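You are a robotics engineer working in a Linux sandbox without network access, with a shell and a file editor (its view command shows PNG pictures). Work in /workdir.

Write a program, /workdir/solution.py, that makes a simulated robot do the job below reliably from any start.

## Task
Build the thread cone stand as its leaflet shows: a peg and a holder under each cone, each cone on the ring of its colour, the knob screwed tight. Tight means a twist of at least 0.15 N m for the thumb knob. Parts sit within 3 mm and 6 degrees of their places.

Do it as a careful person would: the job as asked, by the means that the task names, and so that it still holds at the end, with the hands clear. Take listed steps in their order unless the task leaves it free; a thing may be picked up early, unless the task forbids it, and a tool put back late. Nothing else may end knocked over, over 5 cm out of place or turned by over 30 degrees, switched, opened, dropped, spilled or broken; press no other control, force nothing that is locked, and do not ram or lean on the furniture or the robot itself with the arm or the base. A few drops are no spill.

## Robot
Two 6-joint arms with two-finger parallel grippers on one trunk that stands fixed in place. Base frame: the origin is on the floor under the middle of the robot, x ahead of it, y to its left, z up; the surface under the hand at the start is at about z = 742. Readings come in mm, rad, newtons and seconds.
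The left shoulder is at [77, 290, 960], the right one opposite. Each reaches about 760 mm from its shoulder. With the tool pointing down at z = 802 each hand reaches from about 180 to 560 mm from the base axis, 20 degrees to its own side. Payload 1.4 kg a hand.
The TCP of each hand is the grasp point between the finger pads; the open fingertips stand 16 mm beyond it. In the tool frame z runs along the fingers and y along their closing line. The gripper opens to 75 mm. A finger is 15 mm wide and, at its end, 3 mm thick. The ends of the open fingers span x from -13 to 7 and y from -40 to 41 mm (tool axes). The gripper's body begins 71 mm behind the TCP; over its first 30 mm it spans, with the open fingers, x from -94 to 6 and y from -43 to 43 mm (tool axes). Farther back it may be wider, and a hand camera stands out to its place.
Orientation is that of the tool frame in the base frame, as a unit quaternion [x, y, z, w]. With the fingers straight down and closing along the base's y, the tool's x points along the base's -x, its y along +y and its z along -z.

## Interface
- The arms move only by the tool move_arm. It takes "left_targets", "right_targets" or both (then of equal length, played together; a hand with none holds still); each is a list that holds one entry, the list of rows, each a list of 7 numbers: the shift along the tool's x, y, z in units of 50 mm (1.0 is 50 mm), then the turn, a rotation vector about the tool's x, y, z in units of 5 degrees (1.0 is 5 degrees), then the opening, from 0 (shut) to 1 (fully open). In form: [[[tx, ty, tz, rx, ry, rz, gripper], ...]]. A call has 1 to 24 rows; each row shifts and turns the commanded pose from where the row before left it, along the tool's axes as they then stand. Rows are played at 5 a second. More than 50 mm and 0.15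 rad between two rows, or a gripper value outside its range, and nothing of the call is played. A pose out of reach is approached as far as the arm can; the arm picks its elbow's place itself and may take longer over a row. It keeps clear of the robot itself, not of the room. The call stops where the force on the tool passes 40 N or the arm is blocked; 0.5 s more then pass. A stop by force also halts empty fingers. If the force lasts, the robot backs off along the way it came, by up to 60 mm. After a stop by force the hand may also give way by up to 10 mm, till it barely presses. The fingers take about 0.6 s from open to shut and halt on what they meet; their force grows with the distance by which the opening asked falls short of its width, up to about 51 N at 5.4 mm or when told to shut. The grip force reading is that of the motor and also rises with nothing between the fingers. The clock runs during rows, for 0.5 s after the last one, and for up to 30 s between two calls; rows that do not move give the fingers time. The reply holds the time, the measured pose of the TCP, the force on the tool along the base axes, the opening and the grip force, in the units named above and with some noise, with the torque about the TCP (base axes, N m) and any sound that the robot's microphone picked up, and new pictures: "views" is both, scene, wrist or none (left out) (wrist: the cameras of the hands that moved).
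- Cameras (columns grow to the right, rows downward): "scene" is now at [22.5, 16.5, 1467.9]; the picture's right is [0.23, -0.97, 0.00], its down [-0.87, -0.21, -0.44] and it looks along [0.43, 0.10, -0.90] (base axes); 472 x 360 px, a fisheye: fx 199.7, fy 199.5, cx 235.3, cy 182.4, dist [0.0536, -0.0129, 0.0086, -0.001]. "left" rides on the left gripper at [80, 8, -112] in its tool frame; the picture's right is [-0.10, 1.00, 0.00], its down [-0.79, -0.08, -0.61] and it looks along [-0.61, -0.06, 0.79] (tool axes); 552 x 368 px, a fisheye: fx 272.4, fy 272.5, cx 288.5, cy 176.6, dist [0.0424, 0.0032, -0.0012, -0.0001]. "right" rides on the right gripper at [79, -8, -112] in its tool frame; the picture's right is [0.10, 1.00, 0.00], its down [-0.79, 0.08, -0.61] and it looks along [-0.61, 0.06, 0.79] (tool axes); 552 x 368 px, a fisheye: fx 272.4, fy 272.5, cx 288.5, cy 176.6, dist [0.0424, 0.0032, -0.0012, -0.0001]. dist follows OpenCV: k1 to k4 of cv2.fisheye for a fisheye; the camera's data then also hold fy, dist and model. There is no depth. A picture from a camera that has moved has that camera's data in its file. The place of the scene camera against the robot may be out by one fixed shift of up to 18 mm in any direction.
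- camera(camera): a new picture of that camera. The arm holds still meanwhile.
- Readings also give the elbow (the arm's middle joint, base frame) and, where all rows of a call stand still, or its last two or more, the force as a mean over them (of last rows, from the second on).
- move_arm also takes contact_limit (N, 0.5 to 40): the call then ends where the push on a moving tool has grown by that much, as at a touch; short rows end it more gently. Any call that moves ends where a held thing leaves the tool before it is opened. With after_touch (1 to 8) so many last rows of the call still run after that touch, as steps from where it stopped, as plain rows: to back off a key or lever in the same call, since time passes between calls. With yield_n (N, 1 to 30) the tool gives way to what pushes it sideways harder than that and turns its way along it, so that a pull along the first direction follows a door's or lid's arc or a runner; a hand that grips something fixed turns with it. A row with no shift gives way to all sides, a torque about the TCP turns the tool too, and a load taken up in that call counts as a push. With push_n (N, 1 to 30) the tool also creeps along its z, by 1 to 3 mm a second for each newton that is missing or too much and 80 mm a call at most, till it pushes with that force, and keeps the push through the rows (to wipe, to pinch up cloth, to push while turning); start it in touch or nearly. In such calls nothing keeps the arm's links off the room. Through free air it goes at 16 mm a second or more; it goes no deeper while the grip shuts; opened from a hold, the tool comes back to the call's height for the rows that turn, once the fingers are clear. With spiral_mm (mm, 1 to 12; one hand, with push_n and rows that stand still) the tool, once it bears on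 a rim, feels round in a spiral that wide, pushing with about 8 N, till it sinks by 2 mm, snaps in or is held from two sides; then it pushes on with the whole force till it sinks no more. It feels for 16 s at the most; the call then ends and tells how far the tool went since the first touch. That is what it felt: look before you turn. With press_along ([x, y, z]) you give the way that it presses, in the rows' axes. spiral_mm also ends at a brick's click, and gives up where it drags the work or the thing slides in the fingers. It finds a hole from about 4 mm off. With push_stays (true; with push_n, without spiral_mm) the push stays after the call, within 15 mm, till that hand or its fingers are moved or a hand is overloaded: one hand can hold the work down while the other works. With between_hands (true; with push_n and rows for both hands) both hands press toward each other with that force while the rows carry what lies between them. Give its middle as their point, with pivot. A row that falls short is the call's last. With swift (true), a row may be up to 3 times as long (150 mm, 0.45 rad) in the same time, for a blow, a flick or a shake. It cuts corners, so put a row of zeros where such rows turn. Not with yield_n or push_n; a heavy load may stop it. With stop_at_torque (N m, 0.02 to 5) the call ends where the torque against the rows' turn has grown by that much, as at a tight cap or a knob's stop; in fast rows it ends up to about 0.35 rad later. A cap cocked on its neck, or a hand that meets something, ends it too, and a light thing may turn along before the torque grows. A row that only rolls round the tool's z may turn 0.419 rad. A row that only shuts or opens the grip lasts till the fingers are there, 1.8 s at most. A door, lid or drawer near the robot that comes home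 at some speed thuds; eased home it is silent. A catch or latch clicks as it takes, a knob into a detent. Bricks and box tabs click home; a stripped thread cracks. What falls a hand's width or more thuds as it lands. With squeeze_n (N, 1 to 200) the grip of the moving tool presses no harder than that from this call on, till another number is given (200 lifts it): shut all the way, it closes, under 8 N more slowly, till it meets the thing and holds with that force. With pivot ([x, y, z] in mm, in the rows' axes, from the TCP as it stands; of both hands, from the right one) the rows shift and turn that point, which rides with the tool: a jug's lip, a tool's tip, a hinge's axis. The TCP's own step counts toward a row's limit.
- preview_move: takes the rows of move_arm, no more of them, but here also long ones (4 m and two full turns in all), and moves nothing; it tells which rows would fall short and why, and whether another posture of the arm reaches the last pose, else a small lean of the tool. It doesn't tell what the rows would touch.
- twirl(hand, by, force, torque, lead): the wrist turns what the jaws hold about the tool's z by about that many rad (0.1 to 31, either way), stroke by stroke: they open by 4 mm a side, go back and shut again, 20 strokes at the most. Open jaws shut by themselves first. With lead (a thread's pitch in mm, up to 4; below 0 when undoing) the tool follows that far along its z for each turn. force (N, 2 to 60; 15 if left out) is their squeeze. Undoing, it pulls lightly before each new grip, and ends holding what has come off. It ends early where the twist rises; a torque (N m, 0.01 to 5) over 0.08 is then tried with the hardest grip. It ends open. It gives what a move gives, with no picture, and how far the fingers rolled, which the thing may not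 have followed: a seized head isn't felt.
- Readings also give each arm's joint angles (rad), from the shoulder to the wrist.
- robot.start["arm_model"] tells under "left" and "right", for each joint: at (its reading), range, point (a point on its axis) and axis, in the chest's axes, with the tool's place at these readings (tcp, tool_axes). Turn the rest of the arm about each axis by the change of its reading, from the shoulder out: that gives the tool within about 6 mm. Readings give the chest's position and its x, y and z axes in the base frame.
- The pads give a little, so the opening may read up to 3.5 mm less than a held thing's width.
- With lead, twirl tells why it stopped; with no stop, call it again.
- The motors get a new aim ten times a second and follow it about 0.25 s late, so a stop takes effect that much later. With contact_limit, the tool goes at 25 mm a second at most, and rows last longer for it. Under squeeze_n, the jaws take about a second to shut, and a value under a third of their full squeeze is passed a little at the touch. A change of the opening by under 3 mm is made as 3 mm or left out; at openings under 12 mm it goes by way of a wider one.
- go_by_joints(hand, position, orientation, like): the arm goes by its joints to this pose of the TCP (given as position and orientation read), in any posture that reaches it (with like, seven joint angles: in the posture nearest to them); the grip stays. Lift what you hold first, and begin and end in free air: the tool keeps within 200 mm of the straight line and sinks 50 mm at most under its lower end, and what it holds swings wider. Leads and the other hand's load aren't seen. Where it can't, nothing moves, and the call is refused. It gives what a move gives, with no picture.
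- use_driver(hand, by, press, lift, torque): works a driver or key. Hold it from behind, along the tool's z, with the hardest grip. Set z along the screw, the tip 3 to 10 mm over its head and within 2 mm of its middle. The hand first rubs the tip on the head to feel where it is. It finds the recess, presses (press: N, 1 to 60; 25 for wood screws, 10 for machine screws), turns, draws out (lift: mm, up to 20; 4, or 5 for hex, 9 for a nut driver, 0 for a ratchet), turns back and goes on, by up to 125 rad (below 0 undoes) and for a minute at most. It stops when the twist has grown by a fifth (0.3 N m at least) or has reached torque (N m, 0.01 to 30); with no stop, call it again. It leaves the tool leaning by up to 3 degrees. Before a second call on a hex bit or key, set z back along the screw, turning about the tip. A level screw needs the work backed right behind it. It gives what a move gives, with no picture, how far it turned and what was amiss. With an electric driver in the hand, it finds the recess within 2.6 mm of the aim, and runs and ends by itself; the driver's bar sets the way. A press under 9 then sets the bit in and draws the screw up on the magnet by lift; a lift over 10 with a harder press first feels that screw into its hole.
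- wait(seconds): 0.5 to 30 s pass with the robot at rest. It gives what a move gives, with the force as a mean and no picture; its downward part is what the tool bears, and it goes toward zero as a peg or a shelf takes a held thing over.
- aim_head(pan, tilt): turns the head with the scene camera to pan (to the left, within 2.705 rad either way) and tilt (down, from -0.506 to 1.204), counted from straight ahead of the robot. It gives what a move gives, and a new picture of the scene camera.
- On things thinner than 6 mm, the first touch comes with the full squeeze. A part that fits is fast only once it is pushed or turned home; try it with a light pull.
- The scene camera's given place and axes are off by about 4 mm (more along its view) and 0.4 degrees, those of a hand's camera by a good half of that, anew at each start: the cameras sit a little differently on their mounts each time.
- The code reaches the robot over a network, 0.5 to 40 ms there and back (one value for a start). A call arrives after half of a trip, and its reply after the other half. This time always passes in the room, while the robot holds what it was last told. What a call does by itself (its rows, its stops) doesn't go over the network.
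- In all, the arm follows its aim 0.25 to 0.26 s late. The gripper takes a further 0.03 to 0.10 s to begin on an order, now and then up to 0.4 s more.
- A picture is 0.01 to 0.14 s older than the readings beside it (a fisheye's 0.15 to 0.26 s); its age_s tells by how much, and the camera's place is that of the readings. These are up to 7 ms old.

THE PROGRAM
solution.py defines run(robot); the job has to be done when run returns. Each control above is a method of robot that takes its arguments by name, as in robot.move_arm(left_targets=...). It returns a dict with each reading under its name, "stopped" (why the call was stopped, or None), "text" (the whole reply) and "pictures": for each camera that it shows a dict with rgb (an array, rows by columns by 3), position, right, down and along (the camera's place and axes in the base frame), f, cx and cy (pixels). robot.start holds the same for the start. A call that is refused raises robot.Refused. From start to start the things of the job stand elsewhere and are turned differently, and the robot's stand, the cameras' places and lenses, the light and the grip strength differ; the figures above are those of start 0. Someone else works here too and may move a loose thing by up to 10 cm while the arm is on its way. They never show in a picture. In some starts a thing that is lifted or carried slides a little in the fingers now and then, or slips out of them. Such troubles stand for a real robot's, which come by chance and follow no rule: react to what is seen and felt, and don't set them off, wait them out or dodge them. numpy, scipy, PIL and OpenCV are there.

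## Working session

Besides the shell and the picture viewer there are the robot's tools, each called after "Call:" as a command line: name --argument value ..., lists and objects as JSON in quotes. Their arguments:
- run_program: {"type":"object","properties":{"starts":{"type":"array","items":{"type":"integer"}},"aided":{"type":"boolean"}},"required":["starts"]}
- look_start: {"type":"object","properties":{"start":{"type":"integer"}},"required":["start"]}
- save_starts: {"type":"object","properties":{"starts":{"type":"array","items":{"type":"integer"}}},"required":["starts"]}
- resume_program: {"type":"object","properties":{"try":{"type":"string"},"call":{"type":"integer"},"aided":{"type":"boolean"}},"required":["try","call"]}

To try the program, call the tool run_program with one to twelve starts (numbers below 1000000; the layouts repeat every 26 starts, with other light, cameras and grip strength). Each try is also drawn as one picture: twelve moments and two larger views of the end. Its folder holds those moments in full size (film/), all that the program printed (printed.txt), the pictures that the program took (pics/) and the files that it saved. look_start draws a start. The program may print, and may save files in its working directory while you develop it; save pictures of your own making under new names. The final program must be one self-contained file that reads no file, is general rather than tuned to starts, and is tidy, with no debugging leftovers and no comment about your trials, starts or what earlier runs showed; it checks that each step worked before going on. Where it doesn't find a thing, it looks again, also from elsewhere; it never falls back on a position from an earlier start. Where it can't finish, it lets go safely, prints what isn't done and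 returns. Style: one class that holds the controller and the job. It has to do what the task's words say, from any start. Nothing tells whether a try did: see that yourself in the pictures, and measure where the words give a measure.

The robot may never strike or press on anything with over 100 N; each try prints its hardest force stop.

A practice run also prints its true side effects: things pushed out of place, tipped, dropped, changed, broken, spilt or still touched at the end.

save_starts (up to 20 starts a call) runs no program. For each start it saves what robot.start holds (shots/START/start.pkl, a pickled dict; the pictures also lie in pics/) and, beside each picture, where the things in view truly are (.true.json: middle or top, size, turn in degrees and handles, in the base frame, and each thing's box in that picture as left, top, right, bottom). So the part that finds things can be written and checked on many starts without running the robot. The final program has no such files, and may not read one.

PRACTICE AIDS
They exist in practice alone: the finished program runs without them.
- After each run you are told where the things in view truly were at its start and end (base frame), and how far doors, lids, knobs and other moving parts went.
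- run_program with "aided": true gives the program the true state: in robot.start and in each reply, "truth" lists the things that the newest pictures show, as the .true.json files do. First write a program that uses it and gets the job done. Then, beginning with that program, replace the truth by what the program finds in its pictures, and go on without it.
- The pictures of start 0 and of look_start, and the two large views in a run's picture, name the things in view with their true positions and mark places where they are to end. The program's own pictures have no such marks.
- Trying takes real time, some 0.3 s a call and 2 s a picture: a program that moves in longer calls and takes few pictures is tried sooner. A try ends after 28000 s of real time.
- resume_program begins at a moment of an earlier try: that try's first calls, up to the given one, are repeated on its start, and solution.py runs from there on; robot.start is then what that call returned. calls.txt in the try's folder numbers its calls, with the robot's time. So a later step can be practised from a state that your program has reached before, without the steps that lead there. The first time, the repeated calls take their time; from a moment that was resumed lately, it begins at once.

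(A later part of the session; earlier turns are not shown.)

Call:
run_program --starts '[156,158,159,163,175]' --aided true

```text
start 156: the program ran to its end; ended at 903 s after 409 calls; force stops 0; side effects: cs red on the floor; cs holder2 is still touched; picture: runs/041_start156/film.png
truly, at the start (base frame, mm): cone stand base middle [362.0, 84.0, 755.0], turned -97.0 degrees; spool peg middle [369.0, 467.0, 795.0], turned -80.0 degrees; cone holder middle [269.0, 301.0, 756.0], turned -167.0 degrees; red thread cone middle [519.0, -235.0, 799.0], turned 61.0 degrees; spool peg middle [378.0, 417.0, 795.0], turned -80.0 degrees; cone holder middle [210.0, 400.0, 756.0], turned 34.0 degrees; yellow thread cone middle [380.0, -95.0, 799.0], turned -81.0 degrees; spool peg middle [388.0, 368.0, 795.0], turned -80.0 degrees; cone holder middle [260.0, -116.0, 756.0], turned -171.0 degrees; green thread cone middle [712.0, -79.0, 799.0], turned -104.0 degrees; spool peg middle [397.0, 319.0, 795.0], turned -80.0 degrees; cone holder middle [488.0, 326.0, 756.0], turned 90.0 degrees; blue thread cone middle [522.0, -133.0, 799.0], turned -25.0 degrees; square mast middle [406.0, 270.0, 854.0], turned -80.0 degrees; thread guide cross middle [355.0, -245.0, 751.0], turned -42.0 degrees; thumb knob middle [507.0, 261.0, 751.0], turned -138.0 degrees
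truly, at the end (base frame, mm): cone stand base middle [362.0, 84.0, 755.0], turned -97.0 degrees; spool peg middle [369.0, 467.0, 795.0], turned -80.0 degrees; cone holder middle [269.0, 301.0, 756.0], turned -167.0 degrees; red thread cone middle [-312.0, -745.0, 28.0], turned -49.0 degrees; spool peg middle [378.0, 417.0, 795.0], turned -80.0 degrees; cone holder middle [210.0, 400.0, 756.0], turned 34.0 degrees; yellow thread cone middle [299.0, 44.0, 825.0], turned 8.0 degrees; spool peg middle [387.0, 368.0, 795.0], turned -80.0 degrees; green thread cone middle [406.0, 28.0, 825.0], turned -155.0 degrees; spool peg middle [397.0, 319.0, 795.0], turned -80.0 degrees; cone holder middle [488.0, 326.0, 756.0], turned 90.0 degrees; blue thread cone middle [421.0, 130.0, 825.0], turned 143.0 degrees; square mast middle [362.0, 84.0, 856.0], turned -97.0 degrees; thread guide cross middle [350.0, -244.0, 751.0], turned -44.0 degrees; thumb knob middle [507.0, 261.0, 751.0], turned -138.0 degrees; peg holder middle [388.0, 366.0, 755.0], turned -80.0 degrees
Looking again, because dropped.
Looking again, because dropped.
Looking again, because dropped.
Looking again, because dropped.
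Looking again, because no cone is to be seen.
Looking again, because no cone is to be seen.
The stand is built.

start 158: the program ran to its end; ended at 1229 s after 532 calls; force stops 0; side effects: cs green on the floor; picture: runs/041_start158/film.png
truly, at the start (base frame, mm): cone stand base middle [511.0, -31.0, 745.0], turned -179.0 degrees; spool peg middle [528.0, 335.0, 785.0], turned -89.0 degrees; cone holder middle [300.0, 184.0, 746.0], turned -1.0 degrees; red thread cone middle [561.0, -337.0, 789.0], turned -94.0 degrees; spool peg middle [529.0, 285.0, 785.0], turned -89.0 degrees; cone holder middle [309.0, 2.0, 746.0], turned 87.0 degrees; yellow thread cone middle [505.0, -196.0, 789.0], turned -163.0 degrees; spool peg middle [530.0, 235.0, 785.0], turned -89.0 degrees; cone holder middle [377.0, 121.0, 746.0], turned 64.0 degrees; green thread cone middle [305.0, -135.0, 789.0], turned 165.0 degrees; spool peg middle [531.0, 185.0, 785.0], turned -89.0 degrees; cone holder middle [650.0, 278.0, 746.0], turned 58.0 degrees; blue thread cone middle [448.0, -347.0, 789.0], turned 160.0 degrees; square mast middle [532.0, 135.0, 844.0], turned -89.0 degrees; thread guide cross middle [321.0, -353.0, 741.0], turned -163.0 degrees; thumb knob middle [389.0, 376.0, 741.0], turned 28.0 degrees
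truly, at the end (base frame, mm): cone stand base middle [511.0, -31.0, 745.0], turned -179.0 degrees; spool peg middle [527.0, 335.0, 785.0], turned -89.0 degrees; cone holder middle [300.0, 184.0, 746.0], turned -1.0 degrees; red thread cone middle [561.0, 20.0, 815.0], turned -16.0 degrees; spool peg middle [528.0, 285.0, 785.0], turned -89.0 degrees; cone holder middle [309.0, 2.0, 746.0], turned 87.0 degrees; yellow thread cone middle [459.0, 17.0, 815.0], turned 74.0 degrees; cone holder middle [377.0, 121.0, 746.0], turned 64.0 degrees; green thread cone middle [272.0, -549.0, 17.0], turned 58.0 degrees; blue thread cone middle [561.0, -83.0, 815.0], turned 124.0 degrees; square mast middle [510.0, -31.0, 846.0], turned -89.0 degrees; thread guide cross middle [291.0, -354.0, 741.0], turned -167.0 degrees; thumb knob middle [389.0, 376.0, 741.0], turned 28.0 degrees
Looking again, because dropped.
Looking again, because dropped.
Looking again, because dropped.
Looking again, because dropped.
Looking again, because the fingers missed the blue cone.
Looking again, because the fingers missed the blue cone.
Looking again, because the fingers missed the blue cone.
Looking again, because the left arm was stopped: stopped in row 5 (left hand): the held thing left the tool; the commanded pose is now the measured one.
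Looking again, because no cone is to be seen.
Looking again, because no cone is to be seen.
The stand is built.

start 159: the program ran to its end; ended at 893 s after 421 calls; force stops 0; side effects: none; picture: runs/041_start159/film.png
truly, at the start (base frame, mm): cone stand base middle [473.0, -258.0, 746.0], turned -102.0 degrees; spool peg middle [528.0, 88.0, 787.0], turned -120.0 degrees; cone holder middle [516.0, 198.0, 747.0], turned 115.0 degrees; red thread cone middle [543.0, -440.0, 790.0], turned 28.0 degrees; spool peg middle [503.0, 44.0, 787.0], turned -120.0 degrees; cone holder middle [322.0, 41.0, 747.0], turned 63.0 degrees; yellow thread cone middle [240.0, -308.0, 790.0], turned 164.0 degrees; spool peg middle [478.0, 1.0, 787.0], turned -120.0 degrees; cone holder middle [316.0, -215.0, 747.0], turned -175.0 degrees; green thread cone middle [443.0, -441.0, 790.0], turned 43.0 degrees; spool peg middle [453.0, -42.0, 787.0], turned -120.0 degrees; cone holder middle [346.0, -57.0, 747.0], turned 171.0 degrees; blue thread cone middle [237.0, -203.0, 790.0], turned 171.0 degrees; square mast middle [428.0, -86.0, 845.0], turned -120.0 degrees; thread guide cross middle [260.0, -507.0, 742.0], turned -19.0 degrees; thumb knob middle [603.0, 48.0, 743.0], turned -55.0 degrees
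truly, at the end (base frame, mm): cone stand base middle [473.0, -258.0, 746.0], turned -102.0 degrees; red thread cone middle [431.0, -197.0, 816.0], turned 26.0 degrees; yellow thread cone middle [406.0, -297.0, 816.0], turned -57.0 degrees; green thread cone middle [510.0, -319.0, 816.0], turned -57.0 degrees; blue thread cone middle [536.0, -219.0, 816.0], turned 48.0 degrees; square mast middle [473.0, -258.0, 847.0], turned 168.0 degrees; thread guide cross middle [260.0, -508.0, 742.0], turned -19.0 degrees
Looking again, because dropped.
Looking again, because dropped.
Looking again, because dropped.
Looking again, because the yellow cone is no longer where it was.
Looking again, because dropped.
The stand is built.

start 163: the program ran to its end; ended at 1048 s after 478 calls; force stops 0; side effects: cs green on the floor; picture: runs/041_start163/film.png
truly, at the start (base frame, mm): cone stand base middle [357.0, -13.0, 758.0], turned -78.0 degrees; spool peg middle [358.0, 346.0, 799.0], turned -78.0 degrees; cone holder middle [556.0, 20.0, 759.0], turned -102.0 degrees; red thread cone middle [442.0, -281.0, 802.0], turned 133.0 degrees; spool peg middle [369.0, 297.0, 799.0], turned -78.0 degrees; cone holder middle [483.0, 187.0, 759.0], turned -46.0 degrees; yellow thread cone middle [538.0, -369.0, 802.0], turned 4.0 degrees; spool peg middle [379.0, 248.0, 799.0], turned -78.0 degrees; cone holder middle [215.0, 298.0, 759.0], turned 138.0 degrees; green thread cone middle [335.0, -373.0, 802.0], turned -89.0 degrees; spool peg middle [390.0, 199.0, 799.0], turned -78.0 degrees; cone holder middle [498.0, 298.0, 759.0], turned 154.0 degrees; blue thread cone middle [556.0, -147.0, 802.0], turned -160.0 degrees; square mast middle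 [401.0, 151.0, 857.0], turned -78.0 degrees; thread guide cross middle [297.0, -218.0, 754.0], turned 101.0 degrees; thumb knob middle [189.0, 41.0, 755.0], turned -12.0 degrees
truly, at the end (base frame, mm): cone stand base middle [357.0, -13.0, 758.0], turned -78.0 degrees; spool peg middle [358.0, 346.0, 799.0], turned -78.0 degrees; cone holder middle [556.0, 20.0, 759.0], turned -102.0 degrees; red thread cone middle [294.0, 25.0, 828.0], turned 171.0 degrees; spool peg middle [369.0, 297.0, 799.0], turned -78.0 degrees; cone holder middle [483.0, 187.0, 759.0], turned -46.0 degrees; yellow thread cone middle [314.0, -77.0, 828.0], turned 75.0 degrees; spool peg middle [379.0, 248.0, 799.0], turned -78.0 degrees; cone holder middle [215.0, 298.0, 759.0], turned 138.0 degrees; spool peg middle [390.0, 199.0, 799.0], turned -78.0 degrees; cone holder middle [498.0, 298.0, 759.0], turned 154.0 degrees; blue thread cone middle [398.0, 47.0, 828.0], turned 40.0 degrees; square mast middle [357.0, -13.0, 859.0], turned -168.0 degrees; thread guide cross middle [297.0, -217.0, 754.0], turned 102.0 degrees; thumb knob middle [266.0, 143.0, 755.0], turned 64.0 degrees
Looking again, because the green cone is no longer where it was.
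Looking again, because dropped.
Looking again, because dropped.
Looking again, because dropped.
Looking again, because dropped.
Looking again, because the right arm was stopped: stopped in row 5 (right hand): the held thing left the tool; the commanded pose is now the measured one.
Looking again, because no cone is to be seen.
Looking again, because no cone is to be seen.
The stand is built.

start 175: the program ran to its end; ended at 1412 s after 612 calls; force stops 1, the hardest at 41 N; side effects: cs green on the floor; picture: runs/041_start175/film.png
truly, at the start (base frame, mm): cone stand base middle [465.0, -47.0, 762.0], turned 82.0 degrees; spool peg middle [548.0, 300.0, 802.0], turned -94.0 degrees; cone holder middle [409.0, 165.0, 763.0], turned -54.0 degrees; red thread cone middle [428.0, -221.0, 806.0], turned 113.0 degrees; spool peg middle [545.0, 250.0, 802.0], turned -94.0 degrees; cone holder middle [318.0, 30.0, 763.0], turned -41.0 degrees; yellow thread cone middle [625.0, -56.0, 806.0], turned -125.0 degrees; spool peg middle [541.0, 200.0, 802.0], turned -94.0 degrees; cone holder middle [686.0, 347.0, 763.0], turned -142.0 degrees; green thread cone middle [555.0, -222.0, 806.0], turned 157.0 degrees; spool peg middle [538.0, 151.0, 802.0], turned -94.0 degrees; cone holder middle [552.0, 402.0, 763.0], turned -18.0 degrees; blue thread cone middle [528.0, -350.0, 806.0], turned 54.0 degrees; square mast middle [534.0, 101.0, 861.0], turned -94.0 degrees; thread guide cross middle [352.0, -349.0, 758.0], turned 51.0 degrees; thumb knob middle [634.0, 260.0, 758.0], turned 146.0 degrees
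truly, at the end (base frame, mm): cone stand base middle [465.0, -47.0, 762.0], turned 82.0 degrees; spool peg middle [490.0, 425.0, 802.0], turned -119.0 degrees; cone holder middle [351.0, 195.0, 763.0], turned -14.0 degrees; red thread cone middle [506.0, -107.0, 832.0], turned -128.0 degrees; spool peg middle [467.0, 381.0, 802.0], turned -121.0 degrees; cone holder middle [318.0, 30.0, 763.0], turned -41.0 degrees; yellow thread cone middle [525.0, -3.0, 832.0], turned 172.0 degrees; spool peg middle [444.0, 341.0, 803.0], turned -129.0 degrees; cone holder middle [686.0, 347.0, 763.0], turned -142.0 degrees; green thread cone middle [62.0, -969.0, 35.0], turned 92.0 degrees; spool peg middle [417.0, 292.0, 803.0], turned -106.0 degrees; cone holder middle [558.0, 427.0, 763.0], turned -41.0 degrees; blue thread cone middle [402.0, -88.0, 832.0], turned 176.0 degrees; square mast middle [465.0, -46.0, 863.0], turned -98.0 degrees; thread guide cross middle [352.0, -349.0, 758.0], turned 51.0 degrees; thumb knob middle [634.0, 260.0, 758.0], turned 146.0 degrees
Looking again, because dropped.
Looking again, because dropped.
Looking again, because dropped.
Looking again, because dropped.
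Looking again, because the left arm could not get where it was sent.
Looking again, because the fingers were held up on their way to the yellow cone.
Looking again, because the fingers were held up on their way to the yellow cone.
Looking again, because the fingers were held up on their way to the yellow cone.
Looking again, because the fingers were held up on their way to the yellow cone.
Looking again, because the green cone is no longer where it was.
Looking again, because no cone is to be seen.
Looking again, because no cone is to be seen.
The stand is built.
```

```bash
cd /workdir; ls; ls src dev; wc -l src/*; cat dev/final.sh; cat dev/b.sh
```

```text
dev
pics
runs
shots
solution.py
src
start0
v
dev:
L.py
V.py
acc.py
aided.py
b.sh
c.sh
cal.pkl
calfit.py
calib_53.pkl
calib_60.pkl
chk.py
crops.py
data_27.pkl
data_29.pkl
data_33.pkl
data_35.pkl
data_38.pkl
data_40.pkl
data_48.pkl
dry.py
ed.py
fake.py
final.sh
h1.py
h2.py
h3.py
h4.py
h5.py
h6.py
h7.py
k1.py
k10.py
k11.py
k12.py
k13.py
k14.py
k15.py
k16.py
k17.py
k18.py
k19.py
k2.py
k20.py
k3.py
k4.py
k5.py
k6.py
k7.py
k8.py
k9.py
kin.py
lay.py
leaflets.pkl
m0.py
m1.py
m10.py
m11.py
m2.py
m3.py
m4.py
m5.py
m6.py
m7.py
m8.py
m9.py
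mk.sh
mkdata.py
mont.py
mv.py
n.sh
o.py
p1.py
p2.py
p3.py
p4.py
p5.py
p6.py
p7.py
p8.py
p9.py
pl.sh
plan.py
plan_test.py
q1.py
q10.py
q11.py
q12.py
q2.py
q3.py
q4.py
q5.py
q6.py
q7.py
q8.py
q9.py
s.sh
sag.py
shape.py
src_026
src_030
src_033
src_035
st.py
sv.py
t.py
t2.py
tags.py
tilts.py
vis.py
x1.py
x10.py
x11.py
x2.py
x3.py
x4.py
x5.py
x6.py
x7.py
x8.py
x9.py
xlib.py
ylib.py

src:
a_geom.py
b_parts.py
c_vision.py
d_motion.py
e_see.py
f_job.py
   163 src/a_geom.py
   228 src/b_parts.py
   337 src/c_vision.py
   314 src/d_motion.py
   283 src/e_see.py
   459 src/f_job.py
  1784 total
cd /workdir
( cat src/[a-f]_*.py | grep -v '#dbg$'; printf '\n\ndef run(robot):\n    ConeStandJob(robot).run()\n' ) > solution.py
python dev/chk.py solution.py
cd /workdir; cat src/[a-f]_*.py dev/aided.py $1 > solution.py; python dev/chk.py solution.py
```

```bash
cd /workdir; cat src/a_geom* src/b_parts* src/c_vision*
```

```text
"""Build the thread cone stand in its leaflet's order: pegs, mast, holders, cones, cross, knob.

Lengths are in mm, angles in rad, forces in N. A pose is a 4 x 4 matrix in the robot's base frame; a part's own
frame has its origin in the middle of its foot and z along its axis.
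"""
from types import SimpleNamespace as Record

import cv2
import numpy as np
from scipy.ndimage import uniform_filter1d
from scipy.optimize import least_squares, linear_sum_assignment
from scipy.sparse.csgraph import dijkstra
from scipy.spatial import ConvexHull
from scipy.spatial.transform import Rotation

X, Y, Z = np.eye(3)


# ---------------------------------------------------------------------------------------------------- geometry

def unit(v):
    return v / np.maximum(np.linalg.norm(v, axis=-1, keepdims=True), 1e-9)


def shift(v):
    """Poses that move by v."""
    v = np.asarray(v, float)
    pose = np.tile(np.eye(4), v.shape[:-1] + (1, 1))
    pose[..., :3, 3] = v
    return pose


def turn(axis, angle=1.0):
    """Poses that turn by the rotation vectors angle * axis."""
    v = np.asarray(angle, float)[..., None] * axis
    pose = shift(0 * v)
    pose[..., :3, :3] = Rotation.from_rotvec(v.reshape(-1, 3)).as_matrix().reshape(v.shape + (3,))
    return pose


def inverse(pose):
    return np.linalg.inv(pose)


def origin(pose):
    return pose[..., :3, 3]


def carry(pose, points):
    """Points given in a pose's frame, seen from outside it."""
    return np.asarray(points, float) @ np.swapaxes(pose[..., :3, :3], -1, -2) + (
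        origin(pose)[..., None, :] if pose.ndim > 2 else origin(pose))


def rotation_vector(pose):
    return Rotation.from_matrix(pose[..., :3, :3].reshape(-1, 3, 3)).as_rotvec().reshape(pose.shape[:-2] + (3,))


def about(point, motion):
    """A motion whose turning takes place about the point."""
    return shift(point) @ motion @ shift(-np.asarray(point))


def heading(pose):
    return np.arctan2(pose[1, 0], pose[0, 0])


# ---------------------------------------------------------------------------------------------------- the robot

JOINT_LOW = np.array([-2.583, -1.535, 0.55, -1.535, 0.035, -2.059])
JOINT_HIGH = np.array([3.019, 2.059, 3.054, 1.535, 3.106, 2.059])
STIFFNESS = np.array([80, 80, 80, 10, 10, 10]) * 1e3  # of the joints, N mm per rad
FLEX = 0.06  # how much more a joint gives under a load than its motor shows
UPPER_ARM, FOREARM, FOREARM_BEND, WRIST_LINK = 264.0, 252.25, 0.2402, 74.0
HAND_OFFSET = np.array([44.0, 0.0, 166.3])
POINTING_DOWN = np.array([0.0, 0.3, 1.5, 1.34, 1.57, 0.0])
PARKED = np.array([-1.3, -0.3, 1.7, 1.3, 1.57, 0.0])
LOOKOUTS = np.array([[-0.25, 0.2, 1.25, 1.33, 1.7, -1.7], [0.35, 0.27, 1.37, 1.35, 1.95, -1.75], [0.2, 0.15, 1.4, 1.35, 1.35, -0.05],
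                     [0.55, 0.05, 1.57, 1.33, 1.2, 1.0], [0.7, 0.23, 1.37, 1.3, 1.15, 0.9]])
FULL_GAP = 75.0


def chain(arm, q):
    """The tool's pose, and the middles of shoulder, elbow, wrist and swivel, at the joint angles q."""
    side, q = arm.side, np.asarray(q, float)
    yaw, pitch = side * q[..., 0], q[..., 1] + q[..., 2] + q[..., 3]
    outward = np.stack([np.cos(yaw), np.sin(yaw), 0 * yaw], -1)
    points = [20 * outward]
    for length, angle in ((UPPER_ARM, q[..., 1]), (FOREARM, q[..., 1] + q[..., 2] - FOREARM_BEND),
                          (WRIST_LINK, pitch)):
        points.append(points[-1] + length * (outward * np.sin(angle)[..., None] + Z * np.cos(angle)[..., None]))
    axes = turn(Z, yaw) @ turn(Y, pitch) @ turn(X, side * (q[..., 4] - np.pi / 2)) @ turn(Z, side * q[..., 5])
    return arm.root @ shift(points[-1]) @ axes @ shift(HAND_OFFSET), [carry(arm.root, point) for point in points]


def tool_at(arm, q):
    return chain(arm, q)[0]


def joints_for(arm, tool):
    """The joint angles that put the tool at these poses; the elbow comes out straight where they are too far."""
    side, tool = arm.side, inverse(arm.root) @ tool
    swivel = origin(tool @ shift(-HAND_OFFSET))
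    yaw = np.arctan2(swivel[..., 1], swivel[..., 0])
    axes = turn(Z, -yaw) @ tool
    pitch = np.arctan2(axes[..., 0, 2], axes[..., 2, 2]) % (2 * np.pi)
    out = np.hypot(swivel[..., 0], swivel[..., 1]) - 20 - WRIST_LINK * np.sin(pitch)
    up = swivel[..., 2] - WRIST_LINK * np.cos(pitch)
    bend = np.arccos(np.clip((out ** 2 + up ** 2 - UPPER_ARM ** 2 - FOREARM ** 2) / (2 * UPPER_ARM * FOREARM), -1, 1))
    lift = np.arctan2(out, up) - np.arctan2(FOREARM * np.sin(bend), UPPER_ARM + FOREARM * np.cos(bend))
    return np.stack([side * yaw, lift, bend + FOREARM_BEND, pitch - lift - bend - FOREARM_BEND,
                     np.pi / 2 + side * np.arcsin(np.clip(-axes[..., 1, 2], -1, 1)),
                     side * np.arctan2(axes[..., 1, 0], axes[..., 1, 1])], -1)


def misread(arm, q):
    """How far the joints lie from their readings: by their offsets, and by a small step that shifts the tool."""
    step = (joints_for(arm, shift(0.01 * arm.drift) @ tool_at(arm, q)) - q) / 0.01
    return arm.offsets + step / np.maximum(np.abs(step).max(-1, keepdims=True) / 0.13, 1)


def joint_room(arm, q):
    """How far the nearest joint, or its reading, is from the end of its range."""
    both = np.array([q, q - misread(arm, q)])
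    return np.minimum(both - JOINT_LOW, JOINT_HIGH - both).min((0, -1))


def joint_give(arm, q, point, force, torque=(0, 0, 0)):
    """How far the soft joints' aims must lie beyond q for the tool to exert a force at a point, and a torque."""
    motions = tool_at(arm, q + 1e-5 * np.eye(6)) @ inverse(tool_at(arm, q))
    moves = carry(motions, [point])[:, 0] - point
    return (moves @ force + rotation_vector(motions) @ torque) / 1e-5 / STIFFNESS


def sag(arm, q):
    """How far the joints bend under the hand's weight, unseen by their motors."""
    return joint_give(arm, q, carry(tool_at(arm, q), [-30, 0, -100]), -Z) * [0, 1.6, 0.6, 0.7, 1.1, 1.1]


def hand_balls(gap):
    """Balls (x, y, z, radius) that fill the hand, in the tool's frame. The fingertips come first."""
    balls = []
    for z, radius, xs in ((13, 3, (-3, 4)), (4, 4.5, (-11, -4, 3)), (-8, 6, (-21, -10, 1)), (-21, 8, (-31, -16, -1)),
                          (-36, 10.5, (-48, -26, -4)), (-52, 13, (-83, -57, -31, -6))):
        balls += [(x, side * (gap / 2 + radius), z, radius) for x in xs for side in (-1, 1)]
    balls += [(x, y, -78, 16) for x in (-80, -56, -32, -8) for y in (-28, 0, 28)]
    balls += [(-44, 0, z, 32) for z in (-105, -135, -165)]
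    balls += [(x, 0, -122, 9) for x in (-4, 14, 32, 50, 66)] + [(87, 0, -121, 24)]
    return np.array(balls, float)


FINGERTIP_BALLS = 10


def arm_balls(arm, q, in_hand):
    """Middles and radii of balls that fill hand and arm at the joint angles q; those of the hand come first."""
    tool, (shoulder, elbow, wrist, swivel) = chain(arm, q)
    motor = unit(np.cross(swivel - wrist, np.cross(Z, shoulder - origin(arm.root))))
    links = [(swivel + 60 * motor, 36), (swivel, 36), (wrist, 42)]
    links += [(wrist + share * (elbow - wrist), 48) for share in (0.25, 0.5, 0.75, 1)]
    links += [(elbow + share * (shoulder - elbow), 50) for share in (0.3, 0.6, 1)]
    middles = np.concatenate([carry(tool, in_hand[:, :3]), np.stack([middle for middle, _ in links], -2)], -2)
    return middles, np.r_[in_hand[:, 3], [radius for _, radius in links]]


# ---------------------------------------------------------------------------------------------------- the things

def solid(tint, frame, half, corners, slope=None):
    """A convex piece of a thing: its faces and edges for the cameras, its half sizes for keeping clear."""
    corners = carry(frame, corners)
    hull = ConvexHull(corners)
    edges = np.array([[*np.delete(hull.simplices[a], k), a, b] for a, others in enumerate(hull.neighbors)
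                      for k, b in enumerate(others) if a < b and hull.equations[a, :3] @ hull.equations[b, :3] < 0.9999])
    return Record(tint=tint, frame=frame, half=np.array(half), slope=slope, corners=corners, ends=corners[edges[:, :2]],
                  sides=hull.equations[edges[:, 2:]], faces=np.unique(hull.equations.round(5), axis=0), flat=False)


def drum(tint, *profile, at=(0, 0), facets=32):
    """A round piece; its profile is given as (height, radius) from the foot up."""
    heights, radii = np.transpose(profile)
    middle, ring = (heights[0] + heights[-1]) / 2, turn(Z, np.arange(facets) * 2 * np.pi / facets)[:, :3, 0]
    corners = np.vstack([radius * ring + (height - middle) * Z for height, radius in profile])
    slope = (np.diff(radii) / np.diff(heights))[np.diff(heights).argmax()]
    radius = (radii - slope * (heights - middle)).max()
    return solid(tint, shift([*at, middle]), [radius, radius, heights[-1] - middle], corners, slope)


def slab(tint, low, high, length, width=None, angle=0.0, at=(0, 0), lean=0.0):
    half = np.array([length, width or length, high - low]) / 2
    corners = np.array([(x, y, z) for x in (-1, 1) for y in (-1, 1) for z in (-1, 1)]) * half
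    return solid(tint, shift([*at, low + half[2]]) @ turn(Z, angle) @ turn(Y, lean), half, corners)


def disc(tint, height, radius):
    """A round face or the mouth of a hole, which shows only from above."""
    piece = drum(tint, (height - 10, radius), (height, radius))
    rim = (piece.sides[..., 2] > 0.9).any(1)
    piece.ends, piece.sides, piece.flat = piece.ends[rim], piece.sides[rim], True
    piece.sides[piece.sides[..., 2] < 0.9] *= [100, 100, 0, 1e6]
    return piece


def edge_marks(pieces, end_weight):
    """Short steps along all edges of a shape: middle, step, the two faces that meet there, weight, piece's number."""
    spacing = np.ptp(pieces[0].corners, axis=0).max() ** 0.5 / 2.5
    marks, top = [], max([piece.corners[:, 2].max() for piece in pieces if piece.tint], default=0)
    for number, piece in enumerate(pieces):
        for (a, b), sides in zip(piece.ends, piece.sides):
            count = int(np.linalg.norm(b - a) / spacing) + 1 if piece.tint else 0
            weight = end_weight if np.isclose((a[2] + b[2]) / 2, [0, top]).any() else 1
            marks += [(a + (k + 0.5) * (b - a) / count, (b - a) / count, sides, weight, number) for k in range(count)]
    return [np.array(values) for values in zip(*marks)]


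def distance(piece, points):
    """How far points, given in a piece's own frame, lie outside it."""
    beyond = np.abs(points) - piece.half
    if piece.slope is not None:
        radius = piece.half[0] + piece.slope * np.clip(points[..., 2], -piece.half[2], piece.half[2])
        beyond = np.stack([np.hypot(points[..., 0], points[..., 1]) - radius, beyond[..., 2]], -1)
    return np.linalg.norm(np.maximum(beyond, 0), axis=-1) + np.minimum(beyond.max(-1), 0)


RINGS = {"blue": (-52, 52), "green": (52, 52), "red": (-52, -52), "yellow": (52, -52)}
RING_RADIUS, BASE_TOP = 33.62, 26.0
RACK_SLOTS, RACK_FLOOR = (-100, -50, 0, 50, 100), 6.0
PEG_FOOT, MAST_FOOT, MAST_SHOULDER, TENON_TOP, MAST_LENGTH = 8.0, 8.0, 185.0, 202.0, 212.0

SHAPES = {
    "base": [slab("wood", 0, BASE_TOP, 200)],
    "rack": [slab("brown", 0, 26, 255, 70)],
    "leaflet": [slab("white", -17, 282, 4, 420, at=(-25, 0), lean=0.49)],
    "peg": [drum("dowel", (0, 5), (95, 5))],
    "mast": [slab("wood", 0, MAST_SHOULDER, 18), slab("wood", MAST_SHOULDER, TENON_TOP, 12),
             drum(None, (TENON_TOP, 3), (MAST_LENGTH, 3))],
    "holder": [drum("white", (0, 21.6), (8, 21.7), (28, 18.8)), disc("white", 28, 18.5), disc("shadow", 28, 5.6)],
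    "cone": [drum("thread", (7.8, 28.0), (11, 28.9), (94, 20.3), (103.5, 18)), drum("white", (103.5, 12.2), (114, 10.6))],
    "cross": [slab("black", 0, 18, 27.8)]
             + [slab("black", 0, 6, 47, 8, np.arctan2(y, x), at=(0.59 * x, 0.59 * y)) for x, y in RINGS.values()]
             + [drum("white", (0, 7.3), (8, 7.3), at=at, facets=16) for at in RINGS.values()],
    "knob": [drum("black", (3.5, 14.6), (17, 14.6), (19, 10)), drum(None, (0, 8), (3.5, 8))],
    "clutter": [slab(None, 0, 110, 2000)],
    "trunk": [slab(None, 810, 850, 250, 880, at=(38, 0)), drum(None, (860, 40), (1520, 40), at=(-35, 0))],
}
# A rod's short ends weigh more than its sides, since they alone tell how it lies lengthwise.
EDGE_MARKS = {kind: edge_marks(pieces, 4 if kind == "peg" else 1) for kind, pieces in SHAPES.items()}
HELD_MARKS = {**EDGE_MARKS, "mast": edge_marks(SHAPES["mast"], 6)}
SHOULDER = drum(None, (-100, 72), (45, 72))


def hand_pieces(gap):
    """The fingers and the gripper's body as its own camera sees them, in the tool's frame."""
    levels = [(16, (-4, 6), 2), (-22, (-38, 7), 14), (-58, (-95, 7), 30)]
    fingers = [np.array([(x, side * (gap / 2 + y), z) for z, xs, thick in levels for x in xs for y in (0, thick)], float)
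               for side in (-1, 1)]
    return [solid(None, np.eye(4), 0, corners) for corners in fingers] + [slab(None, -140, -60, 100, 80, at=(-44, 0))]


def column(radius, low, high, count):
    return [(0, 0, z, radius) for z in np.linspace(low, high, count)]


def hold(at, beyond, width, play=24):
    """A place to grip a part: its height on the axis, how far beyond the TCP it lies, and the part's width there."""
    return Record(at=at, beyond=beyond, width=width, gap=width + play)


# For each kind of part:
#   height         its length
#   holds          where it is gripped to be fitted; then other places, for getting it out of where it has fallen
#   sides          how many ways round it can be gripped and set down (a round part counts as many)
#   rests          the angles, in degrees from upright, at which it can lie on a table
#   squeeze        the grip force
#   onto           the fitted part that it is aimed at, where that can stand a little off its place
#   foot           its foot's height in the finished stand
#   entry          how far above that place it meets what it goes into or onto
#   clear          how far above that place it is free of all that
#   lean, drag     the lean with which its rim is hooked in, and the way it is then drawn along the lean
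#   wobble         how far what takes it can be drawn along with it
#   sink           how far it sinks below its entry at the least, once it is in
#   push           the force that sends it home
#   balls          balls that fill it, for keeping it clear while it is carried
KINDS = {
    "peg": Record(height=95, holds=[hold(73, 0, 10), hold(47, 6, 10, 14), hold(15, 6, 10, 14)],
                  sides=24, rests=[0, 90], squeeze=200,
                  onto=None, foot=PEG_FOOT, entry=18, clear=18, lean=0.22, drag=5.5, wobble=0, sink=8, push=30,
                  balls=column(6, 6, 89, 9)),
    "mast": Record(height=212, holds=[hold(160, 0, 18), hold(100, 6, 18, 16), hold(35, 6, 18, 16)],
                   sides=4, rests=[0, 90], squeeze=200,
                   onto=None, foot=MAST_FOOT, entry=18, clear=18, lean=0.12, drag=5.0, wobble=0, sink=8, push=15,
                   balls=column(13, 12, 200, 12)),
    "holder": Record(height=28, holds=[hold(16.5, 6, 42), hold(16.5, 9, 42, 14)], sides=24, rests=[0, 97, 180], squeeze=200,
< truncated lines 293-462 >
... points + 6.5 * outward]), cameras)
    pixels = pixels.reshape(len(cameras), 3, -1, 2)
    strength = (sample(view.tone, pixels) * hues).sum(-1)
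    return (np.clip(strength[:, 0] - strength[:, 1:].max(1), 0, 0.7) * in_picture(view, pixels[:, 0])).mean(1)


def turned_to_rings(view, pose):
    """Of the four poses that give the base the same outline, the one that puts each ring's colour in its place."""
    poses, (points, _, hues) = pose @ turn(Z, np.arange(4) * np.pi / 2), ring_marks()
    return poses[(sample(view.tone, project(view, points, inverse(poses) @ view.pose)) * hues).sum((1, 2)).argmax()]


def solve(misfit, start, **options):
    """The unknowns, near the start, with the least misfit."""
    return start + least_squares(lambda step: misfit(start + step), 0 * start, **options).x


def fit_rings(view, camera, expected, spreads):
    """Refine a camera's pose in the base's frame from the rings. Returns it with the share of the rings seen.

    It is taken to differ from the expected pose by a nudge of about spreads.
    """
    points, outward, hues = ring_marks()
    for reach in (7, 3, 2):
        steps = np.arange(-reach - 7, reach + 7.01, 0.25)
        pixels = project(view, points[:, None] + steps[:, None] * outward[:, None], camera[None])
        strength = (sample(view.tone, pixels) * hues[:, None]).sum(-1)
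        smooth = uniform_filter1d(strength, 17, axis=1)
        ridge = smooth[:, 24:-24] - np.maximum(smooth[:, :-48], smooth[:, 48:])
        window = ridge.argmax(1)[:, None] + np.arange(49)
        profile = np.take_along_axis(strength, window, 1)
        before, after = profile[:, :5].mean(1), profile[:, -5:].mean(1)
        seen = (ridge.max(1) > 0.4) & in_picture(view, pixels).all(1) & (np.abs(before - after) < 0.3)
        if seen.sum() < 12:
            return camera, 0.0
        profile = profile - np.linspace(before, after, 49).T
        weight = np.clip(profile / np.maximum(profile.max(1, keepdims=True), 1e-3) - 0.25, 1e-6, 0.5)
        found = project(view, points + np.average(steps[window], 1, weight)[:, None] * outward, camera)[seen]
        along = unit(project(view, points + np.cross(Z, outward), camera) - project(view, points, camera))[seen]
        across = along[:, ::-1] * [-1, 1]

        def misfit(x):
            return np.r_[0.5 * x, ((project(view, points[seen], nudge(x * spreads) @ expected) - found) * across).sum(1)]

        so_far = camera @ inverse(expected)
        x = solve(misfit, np.r_[origin(so_far), np.degrees(rotation_vector(so_far))] / spreads, loss="cauchy", f_scale=0.5)
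        camera = nudge(x * spreads) @ expected
    return camera, (np.abs(misfit(x)[6:]) < 0.7).sum() / len(points)


def nudge(x):
    """A small motion: three shifts in mm, then three turns in degrees."""
    return shift(x[..., :3]) @ turn(np.radians(x[..., 3:]))


def grid(*axes):
    return np.stack(np.meshgrid(*axes, indexing="ij"), -1).reshape(-1, len(axes))


def depths(eye, sights, things):
    """How far off each line of sight meets one of the things; endless where it meets none."""
    result = np.full(sights.shape[:-1], np.inf)
    for thing in things:
        start, ways = carry(inverse(thing.pose), eye), sights @ thing.pose[:3, :3]
        for piece in thing.pieces:
            away = piece.corners.mean(0) - start
            beside = away @ away - ((piece.corners - start - away) ** 2).sum(1).max()
            near = ways @ away >= (np.sqrt(beside) if beside > 0 else -np.inf)
            toward = piece.faces[:, :3] @ ways[near].T + 1e-9
            meets = -(piece.faces @ np.r_[start, 1])[:, None] / toward
            enter, leave = np.where(toward < 0, meets, 0).max(0), np.where(toward > 0, meets, np.inf).min(0)
            result[near] = np.minimum(result[near], np.where(enter < leave, enter, np.inf))
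    return result


def depth_map(view, things):
    """For each cell of 2 x 2 pixels, how far off the nearest of the things, or the camera's own hand, is."""
    things = things + view.hands
    keys = [(thing.kind, thing.pose.tobytes()) for thing in things]
    view.layers.update({key: depths(origin(view.pose), view.cells, [thing])
                        for key, thing in zip(keys, things) if key not in view.layers})
    return np.min([view.layers[key] for key in keys], 0)


def on_level(view, height):
    """Where each cell's line of sight comes down to a height."""
    return origin(view.pose) + view.cells * (height - view.pose[2, 3]) / np.minimum(view.cells[..., 2:], -1e-3)


# What things look like against the table's top: the middle of their tone, and its spread.
TINTS = {
    "table": ((0, 0, -0.1), (0.035, 0.035, 0.25)),
    "white": ((0.15, -0.05, 0.4), (0.06, 0.07, 0.33)),
    "black": ((0.11, -0.09, -0.9), (0.07, 0.08, 0.36)),
    "shadow": ((0.17, -0.02, -0.6), (0.1, 0.12, 0.5)),
    "wood": ((0.37, 0.25, 0.0), (0.07, 0.1, 0.4)),
    "dowel": ((0.45, 0.35, -0.2), (0.1, 0.15, 0.4)),
    "brown": ((0.32, 0.07, -0.55), (0.07, 0.08, 0.35)),
    "blue": ((-0.19, -0.56, -0.45), (0.12, 0.15, 0.4)),
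    "green": ((-0.36, 0.29, -0.5), (0.12, 0.12, 0.4)),
    "red": ((0.98, -0.06, -0.55), (0.22, 0.18, 0.4)),
    "yellow": ((0.31, 0.89, -0.15), (0.11, 0.2, 0.4)),
}
HAND_SHADE = (-15, 0, -20)  # round this point in the tool's frame, things look much darker
SURE, FOUND, GONE = 0.8, 0.45, 0.3  # shares of a thing's outline that are borne out


def likeness(tones, tints):
    """From 0 to 1: whether these tones are of their tints, rather than of the table or of anything else."""
    own, table = (np.exp(-0.5 * (((tones - tint[..., 0, :]) / tint[..., 1, :]) ** 2).sum(-1))
                  for tint in (np.asarray(tints), np.array(TINTS["table"])))
    return own / (own + table + 0.02)


def tints_of(thing):
    return [thing.colour if piece.tint == "thread" else piece.tint for piece in thing.pieces]


def blob_shares(cells):
    """For each cell that is set, a weight that gives all blobs of some size the same in sum."""
    _, labels, stats, _ = cv2.connectedComponentsWithStats(cells.astype(np.uint8))
    inward = np.minimum(cv2.distanceTransform(cells.astype(np.uint8), cv2.DIST_L2, 3)[cells], 4) ** 2
    return inward / np.bincount(labels[cells], inward)[labels[cells]] * np.minimum(stats[labels[cells], 4] / 30, 1) ** 2


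def outline(view, thing, poses):
    """Points of the outline that a thing has in a view, for each of many poses."""
    points, steps, sides, weights, pieces = thing.marks
    eye = origin(view.pose)
    facing = np.moveaxis(sides @ (inverse(poses) @ np.r_[eye, 1]).T, -1, 0) > 0
    which, mark = np.nonzero(facing[..., 0] != facing[..., 1])
    points = np.einsum("nij,nj->ni", poses[which, :3, :3], points[mark]) + origin(poses)[which]
    steps, bulges = (np.einsum("nij,nj->ni", poses[which, :3, :3], v[mark]) for v in (steps, sides[..., :3].sum(1)))
    outward = np.cross(steps, unit(points - eye))
    away = np.linalg.norm(points - eye, axis=1)
    tints = np.array([TINTS[tint or "table"] for tint in tints_of(thing)])[pieces[mark]]
    for hand in view.hands:
        shade = np.exp(-(np.linalg.norm(points - carry(hand.pose, HAND_SHADE), axis=1) / 45) ** 4)
        tints[:, 1] *= 1 + shade[:, None] * [1.5, 1.5, 3]
    return Record(which=which, points=points, away=away, pixel=away / view.focal[0], piece=pieces[mark],
                  length=np.linalg.norm(outward, axis=1), outward=unit(outward * (outward * bulges).sum(1)[:, None]),
                  tints=tints, weight=weights[mark], depth=np.array([piece.half.min() for piece in thing.pieces])[pieces[mark]])


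def match(views, hidden, thing, poses, reach=0):
    """For each pose: the share of the outline that is shown, the share of that which is borne out to within reach
    (score), and the evidence that all of it gives for this pose against the others.

    hidden holds each view's depth map of all the other things. Near views count for more than far ones.
    """
    sums = []
    for view, others in zip(views, hidden):
        line = outline(view, thing, poses)
        wide = np.maximum(reach, 1.5 * line.pixel)
        inner = project(view, line.points - np.minimum(wide, line.depth)[:, None] * line.outward)
        outer = project(view, line.points + wide[:, None] * line.outward)
        shown = in_picture(view, outer)
        shown &= np.minimum(at_cells(others, inner), at_cells(others, outer)) > line.away - 4 - 2 * wide
        inside, outside = sample(view.tone, inner), sample(view.tone, outer)
        borne_out = likeness(inside, line.tints) * np.minimum((((inside - outside) / [0.13, 0.13, 0.35]) ** 2).sum(1), 1)
        weight = line.weight * line.length / line.pixel / line.pixel.mean()
        sums.append([np.bincount(line.which, share * weight, len(poses)) for share in (1, shown, shown * borne_out)])
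    whole, in_sight, borne_out = np.swapaxes(sums, 0, 1)
    return Record(score=borne_out.sum(0) / (0.9 * in_sight.sum(0) + 0.1 * whole.max(0)), shown=(in_sight / whole).max(0),
                  evidence=(borne_out - GONE * in_sight).sum(0) / (in_sight.sum(0) + 0.1 * whole.max(0)).mean())


def likely_poses(views, hidden, thing, rest, spots, spin, random):
    """The few places, at or near the spots and turned by up to spin, at which a thing at rest suits the views best."""
    tried = np.c_[spots, random.uniform(-spin, spin, len(spots))]
    for spread in (1.2, 0.7, 0):
        poses = shift(tried[:, :3]) @ turn(Z, tried[:, 3]) @ rest
        scores, best = match(views, hidden, thing, poses, 0.7 * leeway(thing)).score, []
        while len(best) < (20 if spread else 4) and scores.max() > 0.15:
            best.append(scores.argmax())
            scores[np.linalg.norm((tried - tried[best[-1]]) * [1, 1, 0, 50 * spread], axis=1) < 3 * leeway(thing)] = 0
        if not best or not spread:
            return poses[best]
        steps = random.normal(size=(15, len(best), 4)) * spread * [leeway(thing), leeway(thing), 0, 0.2]
        tried = np.vstack([tried[best], *(tried[best] + steps)])


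def find_edges(view, thing, pose, others, reach):
    """Outline points with an edge within reach (pixels), the planes through eye and edge, and their weights."""
    line, eye = outline(view, thing, pose[None]), origin(view.pose)
    steps = np.arange(-reach - 2, reach + 2.01, 0.25)
    pixels = project(view, line.points[:, None] + np.outer(line.pixel, steps)[..., None] * line.outward[:, None], view.pose[None])
    beside = [unit(line.points + k * line.pixel[:, None] * line.outward - eye) for k in (1, 3, -2)]
    shown = np.array([piece.flat for piece in thing.pieces])[line.piece]
    shown |= np.isinf(depths(eye, beside[0], [Record(pose=pose, pieces=thing.pieces)]))
    shown &= in_picture(view, pixels).all(1)
    shown &= depths(eye, np.array(beside), others).min(0) > line.away - 2 - 6 * line.pixel
    colours = sample(view.colours, pixels)
    slope = np.linalg.norm(colours[:, 10:-6] - colours[:, 6:-10], axis=-1)
    alike = likeness(sample(view.tone, pixels), line.tints[:, None])
    merit = np.sqrt(slope) * (0.1 + alike[:, :-16]) * (1.5 - alike[:, 16:]) * (1 - 0.3 * (steps[8:-8] / reach) ** 2)
    peaks = (slope >= np.roll(slope, 1, 1)) & (slope >= np.roll(slope, -1, 1))
    peaks[:, [0, -1]] = False
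    best = (merit * peaks).argmax(1)
    top = slope[np.arange(len(best)), best]
    weight = np.maximum(slope - 0.7 * top[:, None], 1e-9) * (np.abs(np.arange(slope.shape[1]) - best[:, None]) <= 5)
    offset = np.average(np.broadcast_to(steps[8:-8], slope.shape), 1, weight) * line.pixel
    keep = shown & (best > 0)
    sights = unit(line.points + offset[:, None] * line.outward - eye)
    normals = unit(line.outward - sights * (line.outward * sights).sum(1)[:, None])
    trust = np.sqrt(line.weight * np.minimum(line.length / line.pixel, 6) / 6) * np.minimum(top / 6, 1)
    return carry(inverse(pose), line.points[keep]), (normals / line.pixel[:, None])[keep], trust[keep]


def nudged(thing, frame, x):
    """A thing's pose after nudges that are given in a frame."""
    return frame @ nudge(x) @ inverse(frame) @ thing.pose


def seek(views, hidden, thing, frame, spreads):
    """The nudge, about spreads wide, with which a thing's outline suits the views best."""
    random, tried, scale = np.random.default_rng(0), np.zeros((1, 6)), 1.0
    while True:
        reach, count = 0.7 * scale * spreads[:3].max(), 120 if scale < 1 else 400
        tried = np.vstack([tried, random.choice(tried, count) + random.normal(size=(count, 6)) * scale * spreads])
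        scores = match(views, hidden, thing, nudged(thing, frame, tried), reach).evidence
        scores -= 0.004 * ((tried / (spreads + 1e-9)) ** 2).sum(1)
        tried, scale = tried[np.argsort(-scores)[:12]], 0.65 * scale
        if reach < 1:
            return tried[0]


def locate(views, thing, others, frame, spreads):
    """As seek, then fitted to the pictures' edges: the pose, with what match says of it."""
    hidden, spreads = [depth_map(view, others) for view in views], np.asarray(spreads, float)

    def posed(y):
        return nudged(thing, frame, y[:6] * spreads)

    def misfit(y):
        """The last of the unknowns is how much all edges seem to lie outward."""
        gaps = np.concatenate([trust * (((carry(posed(y), points) - origin(view.pose)) * normals).sum(1) + 0.3 * y[6])
                               for view, (points, normals, trust) in zip(views, edges)])
        return np.r_[y, np.sign(gaps) * np.sqrt(np.log1p((gaps / 0.6) ** 2))]

    y = np.r_[seek(views, hidden, thing, frame, spreads) / (spreads + 1e-9), 0]
    for reach in (4, 2.5, 2):
        edges = [find_edges(view, thing, posed(y), others + view.hands, reach) for view in views]
        y = solve(misfit, y, max_nfev=10)
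    found = match(views, hidden, thing, posed(y)[None], 2.0)
    return Record(pose=posed(y), score=found.score[0], shown=found.shown[0])


def fit_arm(arm, readings, cameras, target):
    """What an arm's readings are off by, from where its camera was at these joint readings, looking at a target."""
    spreads = np.array([0.5, 0.5, 0.5, 3, 1.5, 2.5, 15, 15, 15, 0.3, 1, 0.7, 2.5, 2.5, 3, 0.25, 0.25, 0.25, 3, 3, 3])
    targets, bent = carry(inverse(cameras), [target]), np.array([q + sag(arm, q) for q in readings])

    def model(x):
        x = x * spreads
        offsets = np.radians(x[:6])
        undone = origin(tool_at(arm, POINTING_DOWN) - tool_at(arm, POINTING_DOWN + offsets))
        return Record(side=arm.side, offsets=offsets, drift=undone + x[18:], root=arm.given.root @ nudge(x[6:12]),
                      mount=arm.given.mount @ nudge(x[12:18]))

    def misfit(x):
        tried = model(x)
        errors = inverse(cameras) @ tool_at(tried, bent + misread(tried, readings)) @ tried.mount
        return np.r_[x, (carry(errors, targets) - targets).ravel() / 0.55, np.degrees(rotation_vector(errors)).ravel() / 0.12]

    x = solve(misfit, 0 * spreads, loss="soft_l1", f_scale=2)
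    return model(x), np.sqrt(np.mean(misfit(x)[len(spreads):] ** 2))
```

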